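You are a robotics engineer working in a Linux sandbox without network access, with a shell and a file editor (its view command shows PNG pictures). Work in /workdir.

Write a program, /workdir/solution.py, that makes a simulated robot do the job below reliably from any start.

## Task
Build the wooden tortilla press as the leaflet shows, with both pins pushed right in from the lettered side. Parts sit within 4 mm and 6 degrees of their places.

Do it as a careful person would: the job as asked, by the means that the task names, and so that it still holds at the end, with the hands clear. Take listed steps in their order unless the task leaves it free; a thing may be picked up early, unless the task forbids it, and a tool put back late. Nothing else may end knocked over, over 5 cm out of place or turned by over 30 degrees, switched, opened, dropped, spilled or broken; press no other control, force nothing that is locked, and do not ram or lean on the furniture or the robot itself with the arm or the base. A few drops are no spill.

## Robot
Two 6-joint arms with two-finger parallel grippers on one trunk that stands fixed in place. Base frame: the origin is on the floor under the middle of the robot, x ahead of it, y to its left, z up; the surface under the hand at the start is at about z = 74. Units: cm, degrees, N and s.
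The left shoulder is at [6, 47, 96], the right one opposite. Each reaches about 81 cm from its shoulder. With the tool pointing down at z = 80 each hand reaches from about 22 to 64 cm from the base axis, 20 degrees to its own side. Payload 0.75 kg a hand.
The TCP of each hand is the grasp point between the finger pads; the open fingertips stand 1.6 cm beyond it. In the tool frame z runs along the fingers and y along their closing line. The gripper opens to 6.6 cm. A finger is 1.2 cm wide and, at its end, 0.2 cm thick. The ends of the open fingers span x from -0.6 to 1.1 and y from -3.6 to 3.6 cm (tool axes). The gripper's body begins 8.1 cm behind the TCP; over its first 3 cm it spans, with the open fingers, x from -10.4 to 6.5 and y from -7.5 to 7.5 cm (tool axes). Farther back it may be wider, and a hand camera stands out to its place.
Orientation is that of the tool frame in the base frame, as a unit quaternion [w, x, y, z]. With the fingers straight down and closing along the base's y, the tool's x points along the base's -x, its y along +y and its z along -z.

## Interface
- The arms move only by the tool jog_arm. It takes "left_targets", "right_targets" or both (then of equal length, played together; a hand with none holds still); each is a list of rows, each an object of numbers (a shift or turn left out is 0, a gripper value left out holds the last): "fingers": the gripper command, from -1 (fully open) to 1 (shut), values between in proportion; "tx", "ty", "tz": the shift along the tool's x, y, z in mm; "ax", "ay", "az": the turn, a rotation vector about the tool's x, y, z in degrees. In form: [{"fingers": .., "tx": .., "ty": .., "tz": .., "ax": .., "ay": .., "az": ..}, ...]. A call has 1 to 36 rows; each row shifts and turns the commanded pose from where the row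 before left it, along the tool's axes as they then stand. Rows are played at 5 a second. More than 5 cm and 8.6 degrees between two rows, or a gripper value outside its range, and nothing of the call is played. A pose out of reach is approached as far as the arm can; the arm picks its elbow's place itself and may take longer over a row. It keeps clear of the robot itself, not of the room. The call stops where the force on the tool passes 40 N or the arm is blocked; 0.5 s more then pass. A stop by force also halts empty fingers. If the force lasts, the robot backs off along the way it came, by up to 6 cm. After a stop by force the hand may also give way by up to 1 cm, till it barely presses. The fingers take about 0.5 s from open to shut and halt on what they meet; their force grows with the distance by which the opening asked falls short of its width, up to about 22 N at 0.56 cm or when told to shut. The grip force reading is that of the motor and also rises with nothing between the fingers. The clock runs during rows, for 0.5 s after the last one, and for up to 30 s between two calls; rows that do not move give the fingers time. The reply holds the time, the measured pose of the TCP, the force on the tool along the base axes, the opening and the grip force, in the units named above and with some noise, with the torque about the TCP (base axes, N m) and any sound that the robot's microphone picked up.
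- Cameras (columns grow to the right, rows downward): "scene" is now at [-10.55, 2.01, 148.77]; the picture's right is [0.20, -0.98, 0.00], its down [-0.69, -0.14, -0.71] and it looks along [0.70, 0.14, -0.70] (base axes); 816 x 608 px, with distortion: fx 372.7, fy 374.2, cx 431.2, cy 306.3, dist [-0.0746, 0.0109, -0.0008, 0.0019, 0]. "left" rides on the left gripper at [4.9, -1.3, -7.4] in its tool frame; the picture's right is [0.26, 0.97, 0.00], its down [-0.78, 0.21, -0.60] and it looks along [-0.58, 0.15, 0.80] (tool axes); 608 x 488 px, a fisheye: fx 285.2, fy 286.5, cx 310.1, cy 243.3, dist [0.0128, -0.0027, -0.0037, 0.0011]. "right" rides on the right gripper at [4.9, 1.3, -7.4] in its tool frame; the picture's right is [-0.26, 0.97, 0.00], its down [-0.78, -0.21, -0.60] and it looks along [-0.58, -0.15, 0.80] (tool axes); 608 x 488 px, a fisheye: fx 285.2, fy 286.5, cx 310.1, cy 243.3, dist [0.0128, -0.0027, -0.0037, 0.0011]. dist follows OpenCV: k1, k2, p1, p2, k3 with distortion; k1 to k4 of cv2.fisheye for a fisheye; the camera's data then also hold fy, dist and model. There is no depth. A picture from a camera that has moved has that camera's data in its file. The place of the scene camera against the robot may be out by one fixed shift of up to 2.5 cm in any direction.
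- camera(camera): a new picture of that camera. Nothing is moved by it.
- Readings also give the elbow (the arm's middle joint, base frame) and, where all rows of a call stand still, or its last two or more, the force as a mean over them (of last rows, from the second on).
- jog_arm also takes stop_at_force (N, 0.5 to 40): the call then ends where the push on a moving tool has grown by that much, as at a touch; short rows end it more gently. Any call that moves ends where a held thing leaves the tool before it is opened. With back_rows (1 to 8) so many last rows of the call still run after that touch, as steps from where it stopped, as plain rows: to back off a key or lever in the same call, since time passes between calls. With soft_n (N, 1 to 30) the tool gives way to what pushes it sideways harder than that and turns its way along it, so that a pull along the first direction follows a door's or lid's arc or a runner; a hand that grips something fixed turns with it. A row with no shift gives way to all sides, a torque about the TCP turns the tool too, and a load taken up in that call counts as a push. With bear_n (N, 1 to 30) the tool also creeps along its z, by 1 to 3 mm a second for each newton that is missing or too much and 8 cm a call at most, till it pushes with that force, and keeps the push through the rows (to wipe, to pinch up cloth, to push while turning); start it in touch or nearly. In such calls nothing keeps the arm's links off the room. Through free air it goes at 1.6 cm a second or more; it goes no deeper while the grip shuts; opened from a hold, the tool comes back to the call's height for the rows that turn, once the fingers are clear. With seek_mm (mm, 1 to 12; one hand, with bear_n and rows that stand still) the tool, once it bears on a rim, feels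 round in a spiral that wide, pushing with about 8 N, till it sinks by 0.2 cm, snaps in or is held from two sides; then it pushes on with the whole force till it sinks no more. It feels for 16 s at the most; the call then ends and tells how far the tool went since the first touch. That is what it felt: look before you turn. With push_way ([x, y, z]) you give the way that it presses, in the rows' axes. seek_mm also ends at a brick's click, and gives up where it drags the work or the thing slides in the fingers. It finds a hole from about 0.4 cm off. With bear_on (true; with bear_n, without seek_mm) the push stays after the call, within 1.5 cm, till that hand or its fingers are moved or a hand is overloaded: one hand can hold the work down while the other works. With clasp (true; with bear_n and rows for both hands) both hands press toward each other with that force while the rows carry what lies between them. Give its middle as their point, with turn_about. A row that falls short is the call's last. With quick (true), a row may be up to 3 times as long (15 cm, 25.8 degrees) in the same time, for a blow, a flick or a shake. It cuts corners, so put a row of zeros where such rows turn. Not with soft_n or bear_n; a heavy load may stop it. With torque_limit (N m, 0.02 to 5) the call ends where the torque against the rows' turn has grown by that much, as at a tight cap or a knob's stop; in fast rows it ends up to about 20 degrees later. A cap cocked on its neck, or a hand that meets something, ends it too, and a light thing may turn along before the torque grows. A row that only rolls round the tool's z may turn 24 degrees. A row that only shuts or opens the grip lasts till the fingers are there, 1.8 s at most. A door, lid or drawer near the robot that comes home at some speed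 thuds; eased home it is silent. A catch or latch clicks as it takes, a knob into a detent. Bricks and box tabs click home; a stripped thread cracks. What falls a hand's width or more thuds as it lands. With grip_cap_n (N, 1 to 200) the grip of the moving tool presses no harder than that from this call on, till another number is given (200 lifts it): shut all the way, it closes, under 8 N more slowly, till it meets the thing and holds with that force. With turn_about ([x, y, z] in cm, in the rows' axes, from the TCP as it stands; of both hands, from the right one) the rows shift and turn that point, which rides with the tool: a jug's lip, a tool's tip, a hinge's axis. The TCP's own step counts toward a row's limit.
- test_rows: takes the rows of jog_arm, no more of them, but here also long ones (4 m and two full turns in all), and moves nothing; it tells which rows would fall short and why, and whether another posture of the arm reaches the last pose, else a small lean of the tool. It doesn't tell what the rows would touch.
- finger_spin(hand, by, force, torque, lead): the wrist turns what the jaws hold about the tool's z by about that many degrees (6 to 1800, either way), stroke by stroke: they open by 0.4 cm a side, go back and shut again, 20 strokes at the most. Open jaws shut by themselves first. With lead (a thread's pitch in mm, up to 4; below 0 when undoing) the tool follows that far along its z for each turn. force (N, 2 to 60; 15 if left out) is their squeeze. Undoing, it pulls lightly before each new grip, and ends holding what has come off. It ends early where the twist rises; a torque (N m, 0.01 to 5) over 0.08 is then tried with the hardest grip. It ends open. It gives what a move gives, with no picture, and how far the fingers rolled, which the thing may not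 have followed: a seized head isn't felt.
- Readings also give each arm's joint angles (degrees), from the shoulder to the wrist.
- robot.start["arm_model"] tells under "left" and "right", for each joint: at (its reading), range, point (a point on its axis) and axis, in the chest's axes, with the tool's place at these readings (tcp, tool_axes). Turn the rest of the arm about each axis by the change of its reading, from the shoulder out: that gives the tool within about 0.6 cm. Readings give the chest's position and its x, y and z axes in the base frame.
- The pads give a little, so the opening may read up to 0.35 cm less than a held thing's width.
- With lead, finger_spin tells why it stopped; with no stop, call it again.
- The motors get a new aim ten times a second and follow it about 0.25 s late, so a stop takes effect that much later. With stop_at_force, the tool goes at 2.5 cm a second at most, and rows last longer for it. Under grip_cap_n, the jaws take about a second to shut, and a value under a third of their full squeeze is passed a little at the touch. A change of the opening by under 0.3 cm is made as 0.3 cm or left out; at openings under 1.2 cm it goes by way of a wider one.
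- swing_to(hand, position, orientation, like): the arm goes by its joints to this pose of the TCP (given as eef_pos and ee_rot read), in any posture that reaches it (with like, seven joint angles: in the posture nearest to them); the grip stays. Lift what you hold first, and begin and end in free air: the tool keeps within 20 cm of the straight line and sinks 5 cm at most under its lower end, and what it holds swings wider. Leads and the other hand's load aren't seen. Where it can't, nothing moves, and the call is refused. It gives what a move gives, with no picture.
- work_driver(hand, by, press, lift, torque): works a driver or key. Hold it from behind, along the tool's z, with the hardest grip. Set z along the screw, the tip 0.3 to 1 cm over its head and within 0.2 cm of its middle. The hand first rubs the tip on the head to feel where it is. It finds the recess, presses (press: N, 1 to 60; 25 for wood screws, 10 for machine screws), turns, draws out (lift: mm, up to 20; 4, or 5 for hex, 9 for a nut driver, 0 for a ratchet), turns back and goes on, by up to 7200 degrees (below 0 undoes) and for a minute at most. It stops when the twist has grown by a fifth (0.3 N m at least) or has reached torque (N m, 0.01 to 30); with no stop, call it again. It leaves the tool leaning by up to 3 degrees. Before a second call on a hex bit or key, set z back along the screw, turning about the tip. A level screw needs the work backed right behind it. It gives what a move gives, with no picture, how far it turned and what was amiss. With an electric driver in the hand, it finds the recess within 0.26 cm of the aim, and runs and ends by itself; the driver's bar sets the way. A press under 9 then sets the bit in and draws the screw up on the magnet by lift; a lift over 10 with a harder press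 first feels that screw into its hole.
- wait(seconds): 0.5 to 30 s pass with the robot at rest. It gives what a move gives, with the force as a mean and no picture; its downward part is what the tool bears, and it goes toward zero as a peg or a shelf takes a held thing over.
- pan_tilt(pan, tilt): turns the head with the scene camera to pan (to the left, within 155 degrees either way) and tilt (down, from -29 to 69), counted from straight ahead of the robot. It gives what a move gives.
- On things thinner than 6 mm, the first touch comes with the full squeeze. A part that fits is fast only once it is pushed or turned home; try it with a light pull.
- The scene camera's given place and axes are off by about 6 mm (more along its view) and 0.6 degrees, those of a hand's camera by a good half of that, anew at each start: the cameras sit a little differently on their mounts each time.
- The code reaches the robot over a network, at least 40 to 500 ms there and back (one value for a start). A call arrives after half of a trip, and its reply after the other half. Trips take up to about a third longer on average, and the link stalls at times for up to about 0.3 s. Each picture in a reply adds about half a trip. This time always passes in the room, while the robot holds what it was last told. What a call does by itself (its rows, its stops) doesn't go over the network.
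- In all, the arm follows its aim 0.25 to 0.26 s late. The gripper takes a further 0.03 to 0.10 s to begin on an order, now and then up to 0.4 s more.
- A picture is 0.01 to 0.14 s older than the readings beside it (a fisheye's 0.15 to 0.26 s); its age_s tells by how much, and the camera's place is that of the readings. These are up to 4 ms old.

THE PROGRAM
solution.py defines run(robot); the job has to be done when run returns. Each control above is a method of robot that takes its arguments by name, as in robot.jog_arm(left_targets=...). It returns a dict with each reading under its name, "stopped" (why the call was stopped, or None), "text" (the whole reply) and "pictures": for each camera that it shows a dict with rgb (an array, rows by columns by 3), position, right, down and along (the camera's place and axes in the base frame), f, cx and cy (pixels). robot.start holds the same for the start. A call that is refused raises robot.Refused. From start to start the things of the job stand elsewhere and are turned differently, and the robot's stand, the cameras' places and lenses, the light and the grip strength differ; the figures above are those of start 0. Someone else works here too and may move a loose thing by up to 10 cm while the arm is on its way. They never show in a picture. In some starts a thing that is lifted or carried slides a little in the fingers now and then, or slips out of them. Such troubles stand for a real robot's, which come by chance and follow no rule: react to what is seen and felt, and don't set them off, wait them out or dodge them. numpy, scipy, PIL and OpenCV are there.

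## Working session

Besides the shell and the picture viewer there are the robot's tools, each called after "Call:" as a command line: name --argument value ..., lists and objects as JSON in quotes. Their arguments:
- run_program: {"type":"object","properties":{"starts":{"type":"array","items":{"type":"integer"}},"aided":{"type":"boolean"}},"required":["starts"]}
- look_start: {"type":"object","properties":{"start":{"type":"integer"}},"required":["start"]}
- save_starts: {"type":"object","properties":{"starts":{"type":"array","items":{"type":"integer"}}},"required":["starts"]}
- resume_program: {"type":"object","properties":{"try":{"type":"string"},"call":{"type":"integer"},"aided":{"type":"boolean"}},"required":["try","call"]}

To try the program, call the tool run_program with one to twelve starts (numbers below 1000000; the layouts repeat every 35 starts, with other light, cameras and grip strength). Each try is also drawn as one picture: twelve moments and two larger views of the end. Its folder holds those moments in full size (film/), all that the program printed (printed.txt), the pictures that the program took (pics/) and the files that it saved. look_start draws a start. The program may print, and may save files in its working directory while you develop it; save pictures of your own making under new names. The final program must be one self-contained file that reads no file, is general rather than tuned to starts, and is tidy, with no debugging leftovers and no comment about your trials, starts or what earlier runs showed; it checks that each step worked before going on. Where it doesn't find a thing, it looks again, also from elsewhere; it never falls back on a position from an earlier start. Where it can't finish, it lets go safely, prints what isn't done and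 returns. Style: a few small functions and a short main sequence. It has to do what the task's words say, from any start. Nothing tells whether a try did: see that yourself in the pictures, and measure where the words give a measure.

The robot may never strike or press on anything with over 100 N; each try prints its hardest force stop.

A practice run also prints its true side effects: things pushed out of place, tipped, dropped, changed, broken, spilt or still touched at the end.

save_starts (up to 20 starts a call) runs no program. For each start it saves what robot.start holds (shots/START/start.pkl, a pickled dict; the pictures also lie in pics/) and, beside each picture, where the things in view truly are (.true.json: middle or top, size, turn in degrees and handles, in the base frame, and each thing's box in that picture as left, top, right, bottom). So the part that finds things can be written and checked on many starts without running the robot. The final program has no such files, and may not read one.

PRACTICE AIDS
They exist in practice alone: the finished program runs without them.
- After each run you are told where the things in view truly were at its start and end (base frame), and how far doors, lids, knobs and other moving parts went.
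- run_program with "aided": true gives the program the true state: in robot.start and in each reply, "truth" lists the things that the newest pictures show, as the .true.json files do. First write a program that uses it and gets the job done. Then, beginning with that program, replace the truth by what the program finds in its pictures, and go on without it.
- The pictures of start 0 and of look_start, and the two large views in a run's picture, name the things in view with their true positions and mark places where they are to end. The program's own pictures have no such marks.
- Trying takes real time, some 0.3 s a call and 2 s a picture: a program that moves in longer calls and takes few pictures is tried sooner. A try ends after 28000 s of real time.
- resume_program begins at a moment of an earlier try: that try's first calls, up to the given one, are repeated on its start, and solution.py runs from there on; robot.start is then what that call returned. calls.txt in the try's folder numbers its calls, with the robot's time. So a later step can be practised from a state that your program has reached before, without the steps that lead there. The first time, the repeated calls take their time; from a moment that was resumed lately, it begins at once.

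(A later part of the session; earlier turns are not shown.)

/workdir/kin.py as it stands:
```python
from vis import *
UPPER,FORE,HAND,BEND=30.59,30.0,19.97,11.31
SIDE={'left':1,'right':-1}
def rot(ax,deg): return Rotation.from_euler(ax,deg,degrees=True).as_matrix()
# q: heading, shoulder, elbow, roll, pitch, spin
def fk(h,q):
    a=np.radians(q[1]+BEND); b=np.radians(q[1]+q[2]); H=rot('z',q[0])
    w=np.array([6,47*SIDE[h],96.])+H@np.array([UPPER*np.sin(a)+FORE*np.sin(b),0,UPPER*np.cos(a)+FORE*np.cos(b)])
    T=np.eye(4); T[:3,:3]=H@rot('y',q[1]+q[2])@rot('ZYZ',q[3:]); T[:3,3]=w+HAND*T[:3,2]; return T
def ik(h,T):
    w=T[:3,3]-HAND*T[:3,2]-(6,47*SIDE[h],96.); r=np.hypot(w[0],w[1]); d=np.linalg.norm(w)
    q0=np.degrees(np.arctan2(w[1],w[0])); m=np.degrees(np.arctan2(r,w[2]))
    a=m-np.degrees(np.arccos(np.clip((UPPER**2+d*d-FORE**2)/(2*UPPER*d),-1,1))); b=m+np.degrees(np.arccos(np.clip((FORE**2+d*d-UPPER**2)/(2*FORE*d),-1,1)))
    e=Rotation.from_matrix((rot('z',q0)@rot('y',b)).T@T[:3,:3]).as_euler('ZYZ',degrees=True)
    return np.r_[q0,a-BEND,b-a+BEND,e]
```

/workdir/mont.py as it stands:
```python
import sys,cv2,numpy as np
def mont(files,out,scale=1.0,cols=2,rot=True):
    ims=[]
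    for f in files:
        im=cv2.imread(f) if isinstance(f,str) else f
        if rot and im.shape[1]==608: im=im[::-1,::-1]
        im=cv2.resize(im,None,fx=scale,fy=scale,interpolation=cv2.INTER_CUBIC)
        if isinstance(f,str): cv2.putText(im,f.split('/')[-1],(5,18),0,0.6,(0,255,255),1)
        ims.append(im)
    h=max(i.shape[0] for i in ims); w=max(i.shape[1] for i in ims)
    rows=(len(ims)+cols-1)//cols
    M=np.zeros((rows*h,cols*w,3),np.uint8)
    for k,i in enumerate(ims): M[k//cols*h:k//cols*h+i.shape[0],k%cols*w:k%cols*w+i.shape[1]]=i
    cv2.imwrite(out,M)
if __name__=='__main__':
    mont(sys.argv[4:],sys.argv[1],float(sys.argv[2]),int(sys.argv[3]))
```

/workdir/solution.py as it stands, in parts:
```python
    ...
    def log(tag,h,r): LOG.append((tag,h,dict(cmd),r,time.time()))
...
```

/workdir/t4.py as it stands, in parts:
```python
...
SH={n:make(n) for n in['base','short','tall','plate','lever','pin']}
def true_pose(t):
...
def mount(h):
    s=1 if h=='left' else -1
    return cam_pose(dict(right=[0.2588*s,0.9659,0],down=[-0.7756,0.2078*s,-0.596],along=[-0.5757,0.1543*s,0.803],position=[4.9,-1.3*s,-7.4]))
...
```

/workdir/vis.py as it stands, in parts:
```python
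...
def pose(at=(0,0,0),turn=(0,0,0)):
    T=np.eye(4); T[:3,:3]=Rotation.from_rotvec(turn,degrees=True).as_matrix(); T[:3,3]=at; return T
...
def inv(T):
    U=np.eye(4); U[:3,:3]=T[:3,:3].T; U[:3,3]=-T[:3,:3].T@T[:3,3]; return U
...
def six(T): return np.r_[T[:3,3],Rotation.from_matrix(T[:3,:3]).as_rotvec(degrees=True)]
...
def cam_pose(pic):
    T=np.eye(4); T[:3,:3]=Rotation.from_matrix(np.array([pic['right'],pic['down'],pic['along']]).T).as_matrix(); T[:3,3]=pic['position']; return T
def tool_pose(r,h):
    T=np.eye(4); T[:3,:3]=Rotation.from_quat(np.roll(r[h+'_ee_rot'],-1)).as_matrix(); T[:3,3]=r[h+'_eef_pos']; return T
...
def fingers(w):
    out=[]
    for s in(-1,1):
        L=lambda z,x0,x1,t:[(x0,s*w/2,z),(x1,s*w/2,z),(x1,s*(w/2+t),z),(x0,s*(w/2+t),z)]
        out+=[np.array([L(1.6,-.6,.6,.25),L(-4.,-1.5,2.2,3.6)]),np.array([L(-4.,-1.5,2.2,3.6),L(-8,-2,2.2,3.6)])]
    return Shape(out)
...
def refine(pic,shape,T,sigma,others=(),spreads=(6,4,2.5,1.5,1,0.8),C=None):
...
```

Call:
run_program --starts '[1,2,3,5,7,9,12,13,16,17,20,29]' --aided true

```text
start 1: the program ran to its end; ended at 170 s after 89 calls; force stops 0; side effects: none; picture: runs/008_start1/film.png
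truly, at the start (base frame, cm): wooden press base middle [44.5, -7.0, 75.4], turned -100.0 degrees; short wooden post middle [44.5, 13.1, 77.6], turned 62.0 degrees; short wooden post middle [37.5, 31.0, 77.6], turned 41.0 degrees; tall wooden post middle [29.7, -0.7, 79.0], turned -53.0 degrees; tall wooden post middle [34.0, -38.5, 79.0], turned -70.0 degrees; wooden press plate middle [59.4, 21.4, 76.6], turned -98.0 degrees; wooden press lever middle [62.5, -24.1, 75.3], turned 98.0 degrees; wooden pin middle [45.6, -28.8, 76.2], turned -92.0 degrees; wooden pin middle [45.3, -35.2, 76.2], turned -92.0 degrees; pin rest middle [45.6, -32.1, 75.0], turned -92.0 degrees
truly, at the end (base frame, cm): wooden press base middle [44.5, -7.0, 75.4], turned -100.0 degrees; short wooden post middle [44.5, 13.1, 77.6], turned 62.0 degrees; short wooden post middle [37.5, 31.0, 77.6], turned 41.0 degrees; tall wooden post middle [29.7, -0.7, 79.0], turned -53.0 degrees; tall wooden post middle [34.0, -38.5, 79.0], turned -70.0 degrees; wooden press plate middle [59.4, 21.4, 76.6], turned -98.0 degrees; wooden press lever middle [62.5, -24.1, 75.3], turned 98.0 degrees; wooden pin middle [45.6, -28.8, 76.2], turned -92.0 degrees; wooden pin middle [45.3, -35.2, 76.2], turned -92.0 degrees; pin rest middle [45.6, -32.1, 75.0], turned -92.0 degrees; husk tamale middle [38.0, -88.8, 76.8], turned -90.0 degrees

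start 2: the program ran to its end; ended at 159 s after 89 calls; force stops 0; side effects: none; picture: runs/008_start2/film.png
truly, at the start (base frame, cm): wooden press base middle [52.8, -5.4, 75.4], turned -25.0 degrees; short wooden post middle [34.2, -11.1, 77.6], turned -84.0 degrees; short wooden post middle [37.1, 25.6, 77.6], turned -50.0 degrees; tall wooden post middle [41.6, -22.6, 79.0], turned 169.0 degrees; tall wooden post middle [36.3, -51.6, 79.0], turned 114.0 degrees; wooden press plate middle [59.0, 32.7, 76.6], turned -30.0 degrees; wooden press lever middle [60.8, -33.3, 75.3], turned -84.0 degrees; wooden pin middle [38.5, -33.2, 76.2], turned -89.0 degrees; wooden pin middle [38.6, -39.6, 76.2], turned -89.0 degrees; pin rest middle [38.7, -36.5, 75.0], turned -89.0 degrees
truly, at the end (base frame, cm): wooden press base middle [52.8, -5.4, 75.4], turned -25.0 degrees; short wooden post middle [34.2, -11.1, 77.6], turned -84.0 degrees; short wooden post middle [37.1, 25.6, 77.6], turned -50.0 degrees; tall wooden post middle [41.6, -22.6, 79.0], turned 169.0 degrees; tall wooden post middle [36.3, -51.6, 79.0], turned 114.0 degrees; wooden press plate middle [59.0, 32.7, 76.6], turned -30.0 degrees; wooden press lever middle [60.8, -33.3, 75.3], turned -84.0 degrees; wooden pin middle [38.5, -33.2, 76.2], turned -89.0 degrees; wooden pin middle [38.6, -39.6, 76.2], turned -89.0 degrees; pin rest middle [38.7, -36.5, 75.0], turned -89.0 degrees

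start 3: the program ran to its end; ended at 153 s after 89 calls; force stops 0; side effects: none; picture: runs/008_start3/film.png
truly, at the start (base frame, cm): wooden press base middle [50.2, -11.1, 75.4], turned -114.0 degrees; short wooden post middle [47.0, 10.4, 77.6], turned 58.0 degrees; short wooden post middle [53.0, 14.0, 77.6], turned 152.0 degrees; tall wooden post middle [40.2, -41.5, 79.0], turned 120.0 degrees; tall wooden post middle [33.8, -12.8, 79.0], turned 156.0 degrees; wooden press plate middle [53.4, 33.1, 76.6], turned -91.0 degrees; wooden press lever middle [69.6, -28.1, 75.3], turned -89.0 degrees; wooden pin middle [53.8, -35.0, 76.2], turned -66.0 degrees; wooden pin middle [56.4, -40.8, 76.2], turned -66.0 degrees; pin rest middle [55.2, -37.9, 75.0], turned -66.0 degrees
truly, at the end (base frame, cm): wooden press base middle [50.2, -11.1, 75.4], turned -114.0 degrees; short wooden post middle [47.0, 10.4, 77.6], turned 58.0 degrees; short wooden post middle [53.0, 14.0, 77.6], turned 152.0 degrees; tall wooden post middle [40.2, -41.5, 79.0], turned 120.0 degrees; tall wooden post middle [33.8, -12.8, 79.0], turned 156.0 degrees; wooden press plate middle [53.4, 33.1, 76.6], turned -91.0 degrees; wooden press lever middle [69.6, -28.1, 75.3], turned -89.0 degrees; wooden pin middle [53.8, -35.0, 76.2], turned -66.0 degrees; wooden pin middle [56.4, -40.8, 76.2], turned -66.0 degrees; pin rest middle [55.2, -37.9, 75.0], turned -66.0 degrees

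start 5: the program ran to its end; ended at 152 s after 89 calls; force stops 0; side effects: none; picture: runs/008_start5/film.png
truly, at the start (base frame, cm): wooden press base middle [43.7, 1.0, 75.4], turned -88.0 degrees; short wooden post middle [30.9, 32.9, 77.6], turned 137.0 degrees; short wooden post middle [34.9, 18.5, 77.6], turned 88.0 degrees; tall wooden post middle [31.5, -20.9, 79.0], turned 98.0 degrees; tall wooden post middle [50.3, -32.8, 79.0], turned 143.0 degrees; wooden press plate middle [51.7, 31.9, 76.6], turned -4.0 degrees; wooden press lever middle [62.9, -6.5, 75.3], turned -78.0 degrees; wooden pin middle [50.0, -17.2, 76.2], turned -83.0 degrees; wooden pin middle [50.7, -23.6, 76.2], turned -83.0 degrees; pin rest middle [50.5, -20.5, 75.0], turned -83.0 degrees
truly, at the end (base frame, cm): wooden press base middle [43.7, 1.0, 75.4], turned -88.0 degrees; short wooden post middle [30.9, 32.9, 77.6], turned 137.0 degrees; short wooden post middle [34.9, 18.5, 77.6], turned 88.0 degrees; tall wooden post middle [31.5, -20.9, 79.0], turned 98.0 degrees; tall wooden post middle [50.3, -32.8, 79.0], turned 143.0 degrees; wooden press plate middle [51.7, 31.9, 76.6], turned -4.0 degrees; wooden press lever middle [62.9, -6.5, 75.3], turned -78.0 degrees; wooden pin middle [50.0, -17.2, 76.2], turned -83.0 degrees; wooden pin middle [50.7, -23.6, 76.2], turned -83.0 degrees; husk tamale middle [38.0, -78.8, 76.8], turned -90.0 degrees; husk tamale middle [38.0, -86.6, 76.8], turned -90.0 degrees

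start 7: the program ran to its end; ended at 140 s after 89 calls; force stops 0; side effects: none; picture: runs/008_start7/film.png
truly, at the start (base frame, cm): wooden press base middle [44.4, -9.9, 75.4], turned 108.0 degrees; short wooden post middle [28.1, 14.9, 77.6], turned -172.0 degrees; short wooden post middle [37.1, 11.9, 77.6], turned -97.0 degrees; tall wooden post middle [36.2, -36.6, 79.0], turned -161.0 degrees; tall wooden post middle [41.8, -42.7, 79.0], turned 110.0 degrees; wooden press plate middle [46.8, 27.2, 76.6], turned -20.0 degrees; wooden press lever middle [59.1, -38.8, 75.3], turned -92.0 degrees; wooden pin middle [48.4, -28.6, 76.2], turned -83.0 degrees; wooden pin middle [49.2, -34.9, 76.2], turned -83.0 degrees; pin rest middle [48.9, -31.8, 75.0], turned -83.0 degrees
truly, at the end (base frame, cm): wooden press base middle [44.4, -9.9, 75.4], turned 108.0 degrees; short wooden post middle [28.1, 14.9, 77.6], turned -172.0 degrees; short wooden post middle [37.1, 11.9, 77.6], turned -97.0 degrees; tall wooden post middle [36.2, -36.6, 79.0], turned -161.0 degrees; tall wooden post middle [41.8, -42.7, 79.0], turned 110.0 degrees; wooden press plate middle [46.8, 27.2, 76.6], turned -20.0 degrees; wooden press lever middle [59.1, -38.8, 75.3], turned -92.0 degrees; wooden pin middle [48.4, -28.6, 76.2], turned -83.0 degrees; wooden pin middle [49.2, -34.9, 76.2], turned -83.0 degrees; pin rest middle [48.9, -31.8, 75.0], turned -83.0 degrees

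start 9: the program ran to its end; ended at 136 s after 89 calls; force stops 0; side effects: none; picture: runs/008_start9/film.png
truly, at the start (base frame, cm): wooden press base middle [46.5, 8.0, 75.4], turned -90.0 degrees; short wooden post middle [52.4, 25.1, 77.6], turned 133.0 degrees; short wooden post middle [33.4, 39.1, 77.6], turned -124.0 degrees; tall wooden post middle [33.8, 2.4, 79.0], turned -29.0 degrees; tall wooden post middle [41.6, -26.9, 79.0], turned -139.0 degrees; wooden press plate middle [56.2, 45.4, 76.6], turned 22.0 degrees; wooden press lever middle [61.0, -13.5, 75.3], turned -80.0 degrees; wooden pin middle [34.0, -9.5, 76.2], turned -73.0 degrees; wooden pin middle [35.9, -15.7, 76.2], turned -73.0 degrees; pin rest middle [35.1, -12.6, 75.0], turned -73.0 degrees
truly, at the end (base frame, cm): wooden press base middle [46.5, 8.0, 75.4], turned -90.0 degrees; short wooden post middle [52.4, 25.1, 77.6], turned 133.0 degrees; short wooden post middle [33.4, 39.1, 77.6], turned -124.0 degrees; tall wooden post middle [33.8, 2.4, 79.0], turned -29.0 degrees; tall wooden post middle [41.6, -26.9, 79.0], turned -139.0 degrees; wooden press plate middle [56.2, 45.4, 76.6], turned 22.0 degrees; wooden press lever middle [61.0, -13.5, 75.3], turned -80.0 degrees; wooden pin middle [34.0, -9.5, 76.2], turned -73.0 degrees; wooden pin middle [35.9, -15.7, 76.2], turned -73.0 degrees; husk tamale middle [38.0, -78.8, 76.8], turned -90.0 degrees; husk tamale middle [38.0, -86.6, 76.8], turned -90.0 degrees

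start 12: the program ran to its end; ended at 149 s after 89 calls; force stops 0; side effects: none; picture: runs/008_start12/film.png
truly, at the start (base frame, cm): wooden press base middle [41.7, 8.0, 75.4], turned -99.0 degrees; short wooden post middle [61.2, 11.3, 77.6], turned 172.0 degrees; short wooden post middle [35.9, 40.8, 77.6], turned -67.0 degrees; tall wooden post middle [34.5, -10.0, 79.0], turned 80.0 degrees; tall wooden post middle [52.8, -33.4, 79.0], turned -58.0 degrees; wooden press plate middle [66.8, 36.6, 76.6], turned -87.0 degrees; wooden press lever middle [69.7, -38.1, 75.3], turned 91.0 degrees; wooden pin middle [44.7, -13.8, 76.2], turned -90.0 degrees; wooden pin middle [44.8, -20.2, 76.2], turned -90.0 degrees; pin rest middle [44.9, -17.1, 75.0], turned -90.0 degrees
truly, at the end (base frame, cm): wooden press base middle [41.7, 8.0, 75.4], turned -99.0 degrees; short wooden post middle [61.2, 11.3, 77.6], turned 172.0 degrees; short wooden post middle [35.9, 40.8, 77.6], turned -67.0 degrees; tall wooden post middle [34.5, -10.0, 79.0], turned 80.0 degrees; tall wooden post middle [52.8, -33.4, 79.0], turned -58.0 degrees; wooden press plate middle [66.8, 36.6, 76.6], turned -87.0 degrees; wooden press lever middle [69.7, -38.1, 75.3], turned 91.0 degrees; wooden pin middle [44.7, -13.8, 76.2], turned -90.0 degrees; wooden pin middle [44.8, -20.2, 76.2], turned -90.0 degrees; husk tamale middle [43.0, -83.8, 76.8], turned -90.0 degrees

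start 13: the program ran to its end; ended at 139 s after 89 calls; force stops 0; side effects: none; picture: runs/008_start13/film.png
truly, at the start (base frame, cm): wooden press base middle [45.3, -2.8, 75.4], turned 96.0 degrees; short wooden post middle [37.7, 30.4, 77.6], turned 53.0 degrees; short wooden post middle [36.8, 20.4, 77.6], turned -144.0 degrees; tall wooden post middle [37.6, -22.7, 79.0], turned -18.0 degrees; tall wooden post middle [58.1, -26.9, 79.0], turned -159.0 degrees; wooden press plate middle [53.8, 26.4, 76.6], turned 20.0 degrees; wooden press lever middle [76.4, -37.4, 75.3], turned 146.0 degrees; wooden pin middle [46.6, -35.3, 76.2], turned -113.0 degrees; wooden pin middle [44.1, -41.2, 76.2], turned -113.0 degrees; pin rest middle [45.5, -38.4, 75.0], turned -113.0 degrees
truly, at the end (base frame, cm): wooden press base middle [45.3, -2.8, 75.4], turned 96.0 degrees; short wooden post middle [37.7, 30.4, 77.6], turned 53.0 degrees; short wooden post middle [36.8, 20.4, 77.6], turned -144.0 degrees; tall wooden post middle [37.6, -22.7, 79.0], turned -18.0 degrees; tall wooden post middle [58.1, -26.9, 79.0], turned -159.0 degrees; wooden press plate middle [53.8, 26.4, 76.6], turned 20.0 degrees; wooden press lever middle [76.4, -37.4, 75.3], turned 146.0 degrees; wooden pin middle [46.6, -35.3, 76.2], turned -113.0 degrees; wooden pin middle [44.1, -41.2, 76.2], turned -113.0 degrees; pin rest middle [45.5, -38.4, 75.0], turned -113.0 degrees

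start 16: the program crashed; ended at 77 s after 47 calls; force stops 0; side effects: none; picture: runs/008_start16/film.png
truly, at the start (base frame, cm): wooden press base middle [35.2, 1.9, 75.4], turned -82.0 degrees; short wooden post middle [39.8, 38.2, 77.6], turned 149.0 degrees; short wooden post middle [47.6, 20.1, 77.6], turned 95.0 degrees; tall wooden post middle [57.7, 0.9, 79.0], turned -88.0 degrees; tall wooden post middle [48.6, -12.1, 79.0], turned -8.0 degrees; wooden press plate middle [55.8, 47.4, 76.6], turned -112.0 degrees; wooden press lever middle [68.1, -32.9, 75.3], turned 96.0 degrees; wooden pin middle [48.3, -19.8, 76.2], turned -108.0 degrees; wooden pin middle [46.3, -25.8, 76.2], turned -108.0 degrees; pin rest middle [47.4, -22.9, 75.0], turned -108.0 degrees
truly, at the end (base frame, cm): wooden press base middle [35.2, 1.9, 75.4], turned -82.0 degrees; short wooden post middle [39.8, 38.2, 77.6], turned 149.0 degrees; short wooden post middle [47.6, 20.1, 77.6], turned 95.0 degrees; tall wooden post middle [57.7, 0.9, 79.0], turned -88.0 degrees; tall wooden post middle [48.6, -12.1, 79.0], turned -8.0 degrees; wooden press plate middle [55.8, 47.4, 76.6], turned -112.0 degrees; wooden press lever middle [68.1, -32.9, 75.3], turned 96.0 degrees; wooden pin middle [48.3, -19.8, 76.2], turned -108.0 degrees; wooden pin middle [46.3, -25.8, 76.2], turned -108.0 degrees; husk tamale middle [38.0, -78.8, 76.8], turned -90.0 degrees; husk tamale middle [38.0, -86.6, 76.8], turned -90.0 degrees
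Traceback (most recent call last):
  File "solution.py", line 12, in run
    try: main(robot)
         ~~~~^^^^^^^
  File "solution.py", line 38, in main
    go(h,q,'big')
    ~~^^^^^^^^^^^
  File "solution.py", line 24, in go
    for i in range(0,len(rows),36): r=robot.jog_arm(**{h+'_targets':rows[i:i+36]})
                                      ~~~~~~~~~~~~~^^^^^^^^^^^^^^^^^^^^^^^^^^^^^^^
Refused: row 17 steps farther than a row can; nothing moved

start 17: the program ran to its end; ended at 146 s after 89 calls; force stops 0; side effects: none; picture: runs/008_start17/film.png
truly, at the start (base frame, cm): wooden press base middle [55.4, 4.1, 75.4], turned -32.0 degrees; short wooden post middle [35.8, 2.5, 77.6], turned 25.0 degrees; short wooden post middle [44.2, 30.1, 77.6], turned -180.0 degrees; tall wooden post middle [38.0, -20.3, 79.0], turned -33.0 degrees; tall wooden post middle [52.1, -19.4, 79.0], turned 3.0 degrees; wooden press plate middle [60.7, 31.1, 76.6], turned 4.0 degrees; wooden press lever middle [66.0, -38.4, 75.3], turned 97.0 degrees; wooden pin middle [45.9, -34.8, 76.2], turned -84.0 degrees; wooden pin middle [46.6, -41.2, 76.2], turned -84.0 degrees; pin rest middle [46.4, -38.1, 75.0], turned -84.0 degrees
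truly, at the end (base frame, cm): wooden press base middle [55.4, 4.1, 75.4], turned -32.0 degrees; short wooden post middle [35.8, 2.5, 77.6], turned 25.0 degrees; short wooden post middle [44.2, 30.1, 77.6], turned -180.0 degrees; tall wooden post middle [38.0, -20.3, 79.0], turned -33.0 degrees; tall wooden post middle [52.1, -19.4, 79.0], turned 3.0 degrees; wooden press plate middle [60.7, 31.1, 76.6], turned 4.0 degrees; wooden press lever middle [66.0, -38.4, 75.3], turned 97.0 degrees; wooden pin middle [45.9, -34.8, 76.2], turned -84.0 degrees; wooden pin middle [46.6, -41.2, 76.2], turned -84.0 degrees; pin rest middle [46.4, -38.1, 75.0], turned -84.0 degrees

start 20: the program ran to its end; ended at 179 s after 89 calls; force stops 0; side effects: none; picture: runs/008_start20/film.png
truly, at the start (base frame, cm): wooden press base middle [47.4, 6.2, 75.4], turned -3.0 degrees; short wooden post middle [31.0, 3.4, 77.6], turned 68.0 degrees; short wooden post middle [30.5, 23.4, 77.6], turned -24.0 degrees; tall wooden post middle [58.4, -16.8, 79.0], turned -50.0 degrees; tall wooden post middle [57.3, -7.8, 79.0], turned -86.0 degrees; wooden press plate middle [46.6, 38.5, 76.6], turned 23.0 degrees; wooden press lever middle [48.2, -34.4, 75.3], turned 6.0 degrees; wooden pin middle [46.6, -13.7, 76.2], turned -89.0 degrees; wooden pin middle [46.8, -20.1, 76.2], turned -89.0 degrees; pin rest middle [46.9, -17.0, 75.0], turned -89.0 degrees
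truly, at the end (base frame, cm): wooden press base middle [47.4, 6.2, 75.4], turned -3.0 degrees; short wooden post middle [31.0, 3.4, 77.6], turned 68.0 degrees; short wooden post middle [30.5, 23.4, 77.6], turned -24.0 degrees; tall wooden post middle [58.4, -16.8, 79.0], turned -50.0 degrees; tall wooden post middle [57.3, -7.8, 79.0], turned -86.0 degrees; wooden press plate middle [46.6, 38.5, 76.6], turned 23.0 degrees; wooden press lever middle [48.2, -34.4, 75.3], turned 6.0 degrees; wooden pin middle [46.6, -13.7, 76.2], turned -89.0 degrees; wooden pin middle [46.8, -20.1, 76.2], turned -89.0 degrees; husk tamale middle [38.0, -78.8, 76.8], turned -90.0 degrees; husk tamale middle [38.0, -86.6, 76.8], turned -90.0 degrees

start 29: the program ran to its end; ended at 137 s after 89 calls; force stops 0; side effects: none; picture: runs/008_start29/film.png
truly, at the start (base frame, cm): wooden press base middle [49.2, -8.9, 75.4], turned -101.0 degrees; short wooden post middle [30.4, 27.4, 77.6], turned 99.0 degrees; short wooden post middle [38.1, 12.4, 77.6], turned -123.0 degrees; tall wooden post middle [32.0, -5.3, 79.0], turned 46.0 degrees; tall wooden post middle [34.7, -35.4, 79.0], turned 11.0 degrees; wooden press plate middle [59.5, 31.5, 76.6], turned -176.0 degrees; wooden press lever middle [70.9, -34.1, 75.3], turned 173.0 degrees; wooden pin middle [45.9, -30.2, 76.2], turned -84.0 degrees; wooden pin middle [46.6, -36.6, 76.2], turned -84.0 degrees; pin rest middle [46.4, -33.4, 75.0], turned -84.0 degrees
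truly, at the end (base frame, cm): wooden press base middle [49.2, -8.9, 75.4], turned -101.0 degrees; short wooden post middle [30.4, 27.4, 77.6], turned 99.0 degrees; short wooden post middle [38.1, 12.4, 77.6], turned -123.0 degrees; tall wooden post middle [32.0, -5.3, 79.0], turned 46.0 degrees; tall wooden post middle [34.7, -35.4, 79.0], turned 11.0 degrees; wooden press plate middle [59.5, 31.5, 76.6], turned -176.0 degrees; wooden press lever middle [70.9, -34.1, 75.3], turned 173.0 degrees; wooden pin middle [45.9, -30.2, 76.2], turned -84.0 degrees; wooden pin middle [46.6, -36.6, 76.2], turned -84.0 degrees; pin rest middle [46.4, -33.4, 75.0], turned -84.0 degrees; husk tamale middle [38.0, -88.8, 76.8], turned -90.0 degrees
```

```bash
cd /workdir; cat > t7.py <<'E'
from kin import *; import pickle,sys,itertools,glob
np.set_printoptions(suppress=True,linewidth=200,precision=2)
SG={'left':np.array([-1,1,1,-1,1,-1]),'right':np.ones(6)}
def qread(r,h): return np.array(r[h+'_joint angles'])[[0,1,3,4,5,6]]*SG[h]
D=[];Kd=[]
for f in sorted(glob.glob('runs/008_start*/log.pkl')):
    L=pickle.load(open(f,'rb')); s=int(f.split('start')[1].split('/')[0])
    for tag,h,cmd,r,t in L:
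        if tag in('up','up+','dn','dn+','big'):
            q=qread(r,h); Kd.append((q,np.array(r[h+'_eef_pos'])-(6,47*SIDE[h],96)))
            D.append((s,h,tag,cmd[h],ik(h,tool_pose(r,h))-cmd[h]))
    print(s,'%.0f %.0f'%(L[0][4]-1798268595,L[-1][4]-1798268595),end=' | ')
print()
import kin
from scipy.optimize import least_squares
def res(p):
    kin.UPPER,kin.FORE,kin.HAND,kin.BEND=p; return np.concatenate([fk('left',q)[:3,3]-(6,47,96)-P for q,P in Kd[::3]])
o=least_squares(res,[30.59,30,19.97,11.31]); print(o.x.round(3),o.fun.std()); kin.UPPER,kin.FORE,kin.HAND,kin.BEND=30.59,30,19.97,11.31
def tau(q):
    a=np.radians(q[1]+11.31); b=np.radians(q[1]+q[2]); T=fk('left',np.r_[0,q[1:]]); return np.sin(a),np.sin(b),T[0,2]
for tag in('up','up+','dn','dn+'):
    E=np.array([d[4] for d in D if d[2]==tag]); print(tag,'mean',E.mean(0),'sd',E.std(0))
for j in (1,2,4):
  for tag in('up+','dn+'):
    S=[d for d in D if d[2]==tag]; X=np.array([np.r_[1,tau(d[3])] for d in S]); y=np.array([d[4][j] for d in S])
    c=np.linalg.lstsq(X,y,rcond=None)[0]; r=y-X@c; g={}
    for d,v in zip(S,r): g.setdefault(d[:2],[]).append(v)
    print(j,tag,c,'res %.2f'%r.std(),'within %.2f'%np.sqrt(np.mean([np.var(v,ddof=1) for v in g.values() if len(v)>1])))
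for s in (1,2,3):
  for d in D:
    if d[0]==s and d[1]=='left' and d[2] in('up+','dn+'): print(s,d[2],np.round(tau(d[3]),2),d[4]) if s==1 else None
E
python3 t7.py
cat > t8.py <<'E'
from kin import *; import pickle,sys,itertools,glob
from t4 import mount,true_pose,SH
from scipy.optimize import least_squares
np.set_printoptions(suppress=True,linewidth=200,precision=1)
F=fingers(6.6); OUT={}
for f in sorted(glob.glob('runs/008_start*/log.pkl')):
    L=pickle.load(open(f,'rb')); s=int(f.split('start')[1].split('/')[0])
    for tag,h,cmd,r,t in L:
        if tag=='cam':
            pic=r['pictures'][h]; C=cam_pose(pic); W=[true_pose(t)[1] for t in r['truth'] if 'base' in t['name']]
            if not W: continue
            W=W[0]; oth=[(F,inv(mount(h)))]
            T,sc,sd=max((refine(pic,SH['base'],pose(turn=(a,b,0))@inv(C)@W,[1,1,1,3,3,3],oth,(6,4,2.5,1.5)) for a,b in itertools.product((-5,-2.5,0,2.5,5),repeat=2)),key=lambda v:v[1])
            T,sc,sd=refine(pic,SH['base'],T,[1,1,1,3,3,3],oth,(2,1.5,1,.8))
            OUT.setdefault((s,h),[]).append((last,ik(h,M),C,W@inv(T),sc,sd,M))
        elif tag!='scene': M=tool_pose(r,h); last=tag
pickle.dump(OUT,open('err8.pkl','wb'))
E
time python3 t8.py
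```

```text
1 198 443 | 12 114 354 | 13 126 364 | 16 189 312 | 17 126 367 | 2 195 431 | 20 53 332 | 29 61 284 | 3 60 302 | 5 189 418 | 7 122 359 | 9 61 288 | 
[30.6  29.99 19.99 11.23] 0.027503960525473242
up mean [-0.11  0.27  0.18 -0.16 -0.2  -0.08] sd [0.11 0.18 0.3  0.2  0.2  0.23]
up+ mean [-0.13  0.27  0.23 -0.13 -0.2  -0.12] sd [0.11 0.18 0.29 0.2  0.22 0.23]
dn mean [0.12 1.84 0.77 0.12 0.26 0.08] sd [0.11 0.42 0.35 0.21 0.25 0.24]
dn+ mean [0.15 1.85 0.7  0.12 0.24 0.09] sd [0.11 0.39 0.34 0.26 0.22 0.28]
1 up+ [-0.51  0.31  0.62  0.14] res 0.16 within 0.15
1 dn+ [-0.25  1.39  1.4   0.15] res 0.16 within 0.16
2 up+ [-0.16  0.36  0.22 -0.14] res 0.27 within 0.26
2 dn+ [-1.56 -0.75  2.64  0.37] res 0.30 within 0.29
4 up+ [-1.4  -0.16  1.31  0.53] res 0.20 within 0.19
4 dn+ [ 0.41  0.16 -0.31  0.15] res 0.22 within 0.22
1 up+ [0.38 0.91 0.14] [-0.03  0.02  0.28 -0.02 -0.17  0.2 ]
1 dn+ [0.32 0.95 0.28] [0.17 1.55 0.74 0.31 0.22 0.18]
1 up+ [0.77 0.99 0.17] [-0.26  0.55  0.29 -0.13  0.12 -0.5 ]
1 dn+ [0.73 1.   0.31] [0.09 2.14 0.9  0.15 0.09 0.12]
1 up+ [0.79 0.99 0.09] [-0.13  0.42  0.09 -0.19 -0.13 -0.35]
1 dn+ [0.75 1.   0.23] [ 0.19  2.68 -0.23  0.03  0.5  -0.03]
1 up+ [0.31 0.83 0.42] [-0.23  0.23  0.09 -0.04 -0.04 -0.17]
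1 dn+ [0.25 0.88 0.55] [ 0.04  1.38  0.89  0.62  0.14 -0.45]
1 up+ [ 0.78  1.   -0.08] [-0.13  0.1   0.73 -0.22 -0.51 -0.26]
1 dn+ [0.75 1.   0.06] [ 0.15  2.35  0.38 -0.06  0.16  0.09]
1 up+ [ 0.41  0.91 -0.11] [-0.29  0.43 -0.02 -0.14 -0.24 -0.35]
1 dn+ [0.35 0.95 0.04] [0.22 1.82 0.53 0.19 0.07 0.27]
real	0m40.127s
user	0m40.137s
sys	0m0.123s
```

```bash
cd /workdir; cat > t7.py <<'E'
import kin
from kin import *; import pickle,sys,itertools,glob
np.set_printoptions(suppress=True,linewidth=200,precision=2)
SG={'left':np.array([-1,1,1,-1,1,-1]),'right':np.ones(6)}
def qread(r,h): return np.array(r[h+'_joint angles'])[[0,1,3,4,5,6]]*SG[h]
D=[]
for f in sorted(glob.glob('runs/008_start*/log.pkl')):
    L=pickle.load(open(f,'rb')); s=int(f.split('start')[1].split('/')[0])
    for tag,h,cmd,r,t in L:
        if tag in('up','up+','dn','dn+'): D.append((s,h,tag,fk(h,cmd[h]),r))
kin.UPPER,kin.FORE,kin.HAND,kin.BEND=30.6,30,20,11.23
D=[(s,h,tag,ik(h,T),qread(r,h)-ik(h,T)) for s,h,tag,T,r in D]
def tau(q):
    a=np.radians(q[1]+11.23); b=np.radians(q[1]+q[2]); return np.sin(a),np.sin(b)
for tag in('up','up+','dn','dn+'):
    E=np.array([d[4] for d in D if d[2]==tag]); print(tag,'mean',E.mean(0),'sd',E.std(0))
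for a,b in(('up','up+'),('dn','dn+')):
    E=np.array([d[4] for d in D if d[2]==b])-np.array([d[4] for d in D if d[2]==a]); print('diff',E.mean(0),E.std(0))
for j in (1,2):
  for tag in('up','dn'):
    S=[d for d in D if d[2][:2]==tag]; X=np.array([np.r_[1,tau(d[3])] for d in S]); y=np.array([d[4][j] for d in S])
    c=np.linalg.lstsq(X,y,rcond=None)[0]; r=y-X@c; g={}
    for d,v in zip(S,r): g.setdefault(d[:2],[]).append(v)
    print(j,tag,c,'res %.2f'%r.std(),'within %.2f'%np.sqrt(np.mean([np.var(v,ddof=1) for v in g.values() if len(v)>1])))
from t4 import mount
from scipy.optimize import least_squares
OUT=pickle.load(open('err8.pkl','rb')); AA=[];RR=[]
for (s,h),V in OUT.items():
    V=[v for v in V if v[4]>0.72 and v[5][:3].max()<0.1]
    if len(V)<4: continue
    def res(p):
        out=[]
        for tag,q,C,Ct,sc,sd,M in V:
            q=ik(h,C@inv(mount(h))); P=fk(h,q+p[:6])@pose(p[6:9],p[9:12]); out.append(six(inv(P)@Ct@inv(mount(h)))/[.15,.15,.15,.4,.4,.4])
        return np.r_[np.concatenate(out),p[:6]/3,p[6:9]/.3,p[9:12]/.4]
    o=least_squares(res,np.zeros(12),loss='soft_l1'); R=o.fun[:-12].reshape(-1,6)*[.15,.15,.15,.4,.4,.4]
    E=np.array([six(inv(v[2]@inv(mount(h)))@v[3]@inv(mount(h))) for v in V])
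    print(s,h,len(V),'raw %.1f %.1f'%(np.linalg.norm(E[:,:3],axis=1).mean(),np.linalg.norm(E[:,3:],axis=1).mean()),o.x[:6].round(1),o.x[6:9].round(1),'res',np.sqrt((R**2).mean(0))); AA.append(o.x); RR.append(R)
print(np.mean(AA,0),np.std(AA,0))
E
python3 t7.py
```

```text
up mean [-0.12  0.31  0.13 -0.16 -0.17 -0.08] sd [0.11 0.19 0.3  0.22 0.21 0.22]
up+ mean [-0.13  0.32  0.18 -0.14 -0.17 -0.12] sd [0.12 0.18 0.26 0.21 0.22 0.21]
dn mean [0.12 1.88 0.72 0.11 0.28 0.09] sd [0.11 0.42 0.33 0.25 0.25 0.25]
dn+ mean [0.15 1.9  0.63 0.12 0.27 0.1 ] sd [0.11 0.39 0.33 0.27 0.22 0.27]
diff [-0.01  0.01  0.05  0.02  0.01 -0.04] [0.12 0.16 0.23 0.2  0.21 0.26]
diff [ 0.02  0.02 -0.09  0.01 -0.    0.  ] [0.11 0.17 0.24 0.22 0.22 0.26]
1 up [-0.1   0.36  0.22] res 0.16 within 0.15
1 dn [0.22 1.44 0.96] res 0.18 within 0.17
2 up [-0.13  0.27  0.13] res 0.27 within 0.26
2 dn [-0.08 -0.69  1.16] res 0.31 within 0.28
1 left 6 raw 0.7 3.5 [ 0.7  0.8 -0.8 -1.3  2.1  3.8] [-0.4  0.5  0.3] res [0.05 0.05 0.08 0.04 0.12 0.05]
1 right 6 raw 0.6 4.8 [ 1.4  0.7 -0.7 -3.9  0.3 -0.3] [-0.   0.1 -0.3] res [0.07 0.08 0.04 0.15 0.16 0.07]
12 left 6 raw 0.9 4.2 [-1.   0.4 -0.1  2.4 -1.   1.3] [-0.3 -0.2 -0. ] res [0.04 0.12 0.07 0.11 0.14 0.07]
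12 right 6 raw 0.6 4.1 [-0.3  0.4 -0.5 -0.   0.8 -4.2] [ 0.2  0.4 -0.5] res [0.04 0.08 0.08 0.21 0.09 0.15]
13 left 6 raw 0.9 1.9 [ 0.9 -0.4  0.2 -2.6 -0.2  2.6] [ 0.4  0.2 -0.6] res [0.03 0.03 0.04 0.09 0.11 0.05]
13 right 6 raw 0.8 3.1 [-0.1  1.7 -1.8 -1.5  2.9 -0.4] [-0.3  0.1 -0.2] res [0.05 0.11 0.09 0.17 0.16 0.09]
16 left 6 raw 0.9 5.3 [ 1.  -0.4 -0.1 -1.8  1.1 -3.4] [ 0.2  0.1 -0.2] res [0.06 0.14 0.19 0.28 0.18 0.1 ]
17 left 5 raw 0.7 3.9 [ 0.9 -0.2  0.3 -2.3  0.2 -1.7] [ 0.2  0.2 -0.1] res [0.06 0.15 0.07 0.13 0.13 0.08]
17 right 6 raw 0.7 2.4 [ 0.4  0.6 -1.1 -1.9  1.  -0.5] [ 0.2  0.1 -0.7] res [0.06 0.07 0.04 0.12 0.04 0.08]
2 left 6 raw 1.3 2.8 [-1.4  0.6 -1.   3.3 -0.8 -2.3] [ 0.2 -0.1 -0.3] res [0.04 0.08 0.03 0.1  0.1  0.05]
2 right 6 raw 1.0 3.6 [-0.2  0.5 -0.8 -0.5  1.4  3.5] [ 0.2 -0.2 -0.9] res [0.06 0.07 0.12 0.12 0.11 0.19]
20 left 6 raw 0.5 4.3 [ 1.2 -1.6  1.1 -3.9 -0.5  1.4] [0.1 0.  0.8] res [0.18 0.36 0.06 1.47 0.71 0.14]
20 right 6 raw 0.5 4.0 [ 0.3  0.8 -0.6 -2.   1.9 -1.6] [-0.   0.4 -0.3] res [0.09 0.12 0.23 0.14 0.15 0.12]
29 left 6 raw 0.8 3.8 [-0.2 -1.2  1.6 -0.7 -3.6  0.3] [ 0.2 -0.   0.7] res [0.11 0.06 0.04 0.24 0.09 0.03]
29 right 6 raw 0.6 2.5 [-0.6  0.2 -0.5  1.1  0.4 -2.8] [-0.2  0.1 -0.5] res [0.08 0.05 0.07 0.12 0.21 0.06]
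3 right 6 raw 0.8 2.5 [ 1.3 -0.3  0.2 -2.9 -0.9  1.8] [ 0.1  0.4 -0.1] res [0.04 0.08 0.07 0.14 0.16 0.09]
5 left 6 raw 1.3 5.3 [-0.1 -1.1  1.3 -2.6 -4.2 -1.3] [ 0.3 -0.  -0.2] res [0.1  0.08 0.11 0.1  0.09 0.08]
5 right 6 raw 0.4 6.3 [ 1.3  0.7 -0.6 -3.5  0.5 -2.9] [ 0.  -0.  -0.1] res [0.03 0.07 0.07 0.17 0.1  0.1 ]
7 left 6 raw 1.3 7.3 [ 2.7 -0.5  0.2 -6.6  0.9  0.7] [ 0.2  0.2 -0.1] res [0.08 0.12 0.17 0.13 0.24 0.06]
7 right 6 raw 0.4 2.7 [ 0.3 -0.4  0.5  0.  -0.8 -2.3] [-0.2 -0.  -0.1] res [0.1  0.17 0.21 0.2  0.25 0.09]
9 left 6 raw 0.8 4.0 [ 0.9 -0.  -0.4 -2.3 -0.1 -1. ] [-0.1  0.4 -0.3] res [0.16 0.08 0.53 0.15 0.82 0.17]
9 right 6 raw 0.4 2.4 [-0.7  0.9 -1.4  0.6  2.1 -2.3] [-0.3  0.3 -0.1] res [0.1  0.03 0.16 0.09 0.21 0.15]
[ 0.39  0.11 -0.22 -1.5   0.16 -0.52  0.03  0.12 -0.17  0.   -0.09 -0.01] [0.93 0.77 0.84 2.16 1.66 2.19 0.23 0.19 0.38 0.21 0.23 0.03]
```

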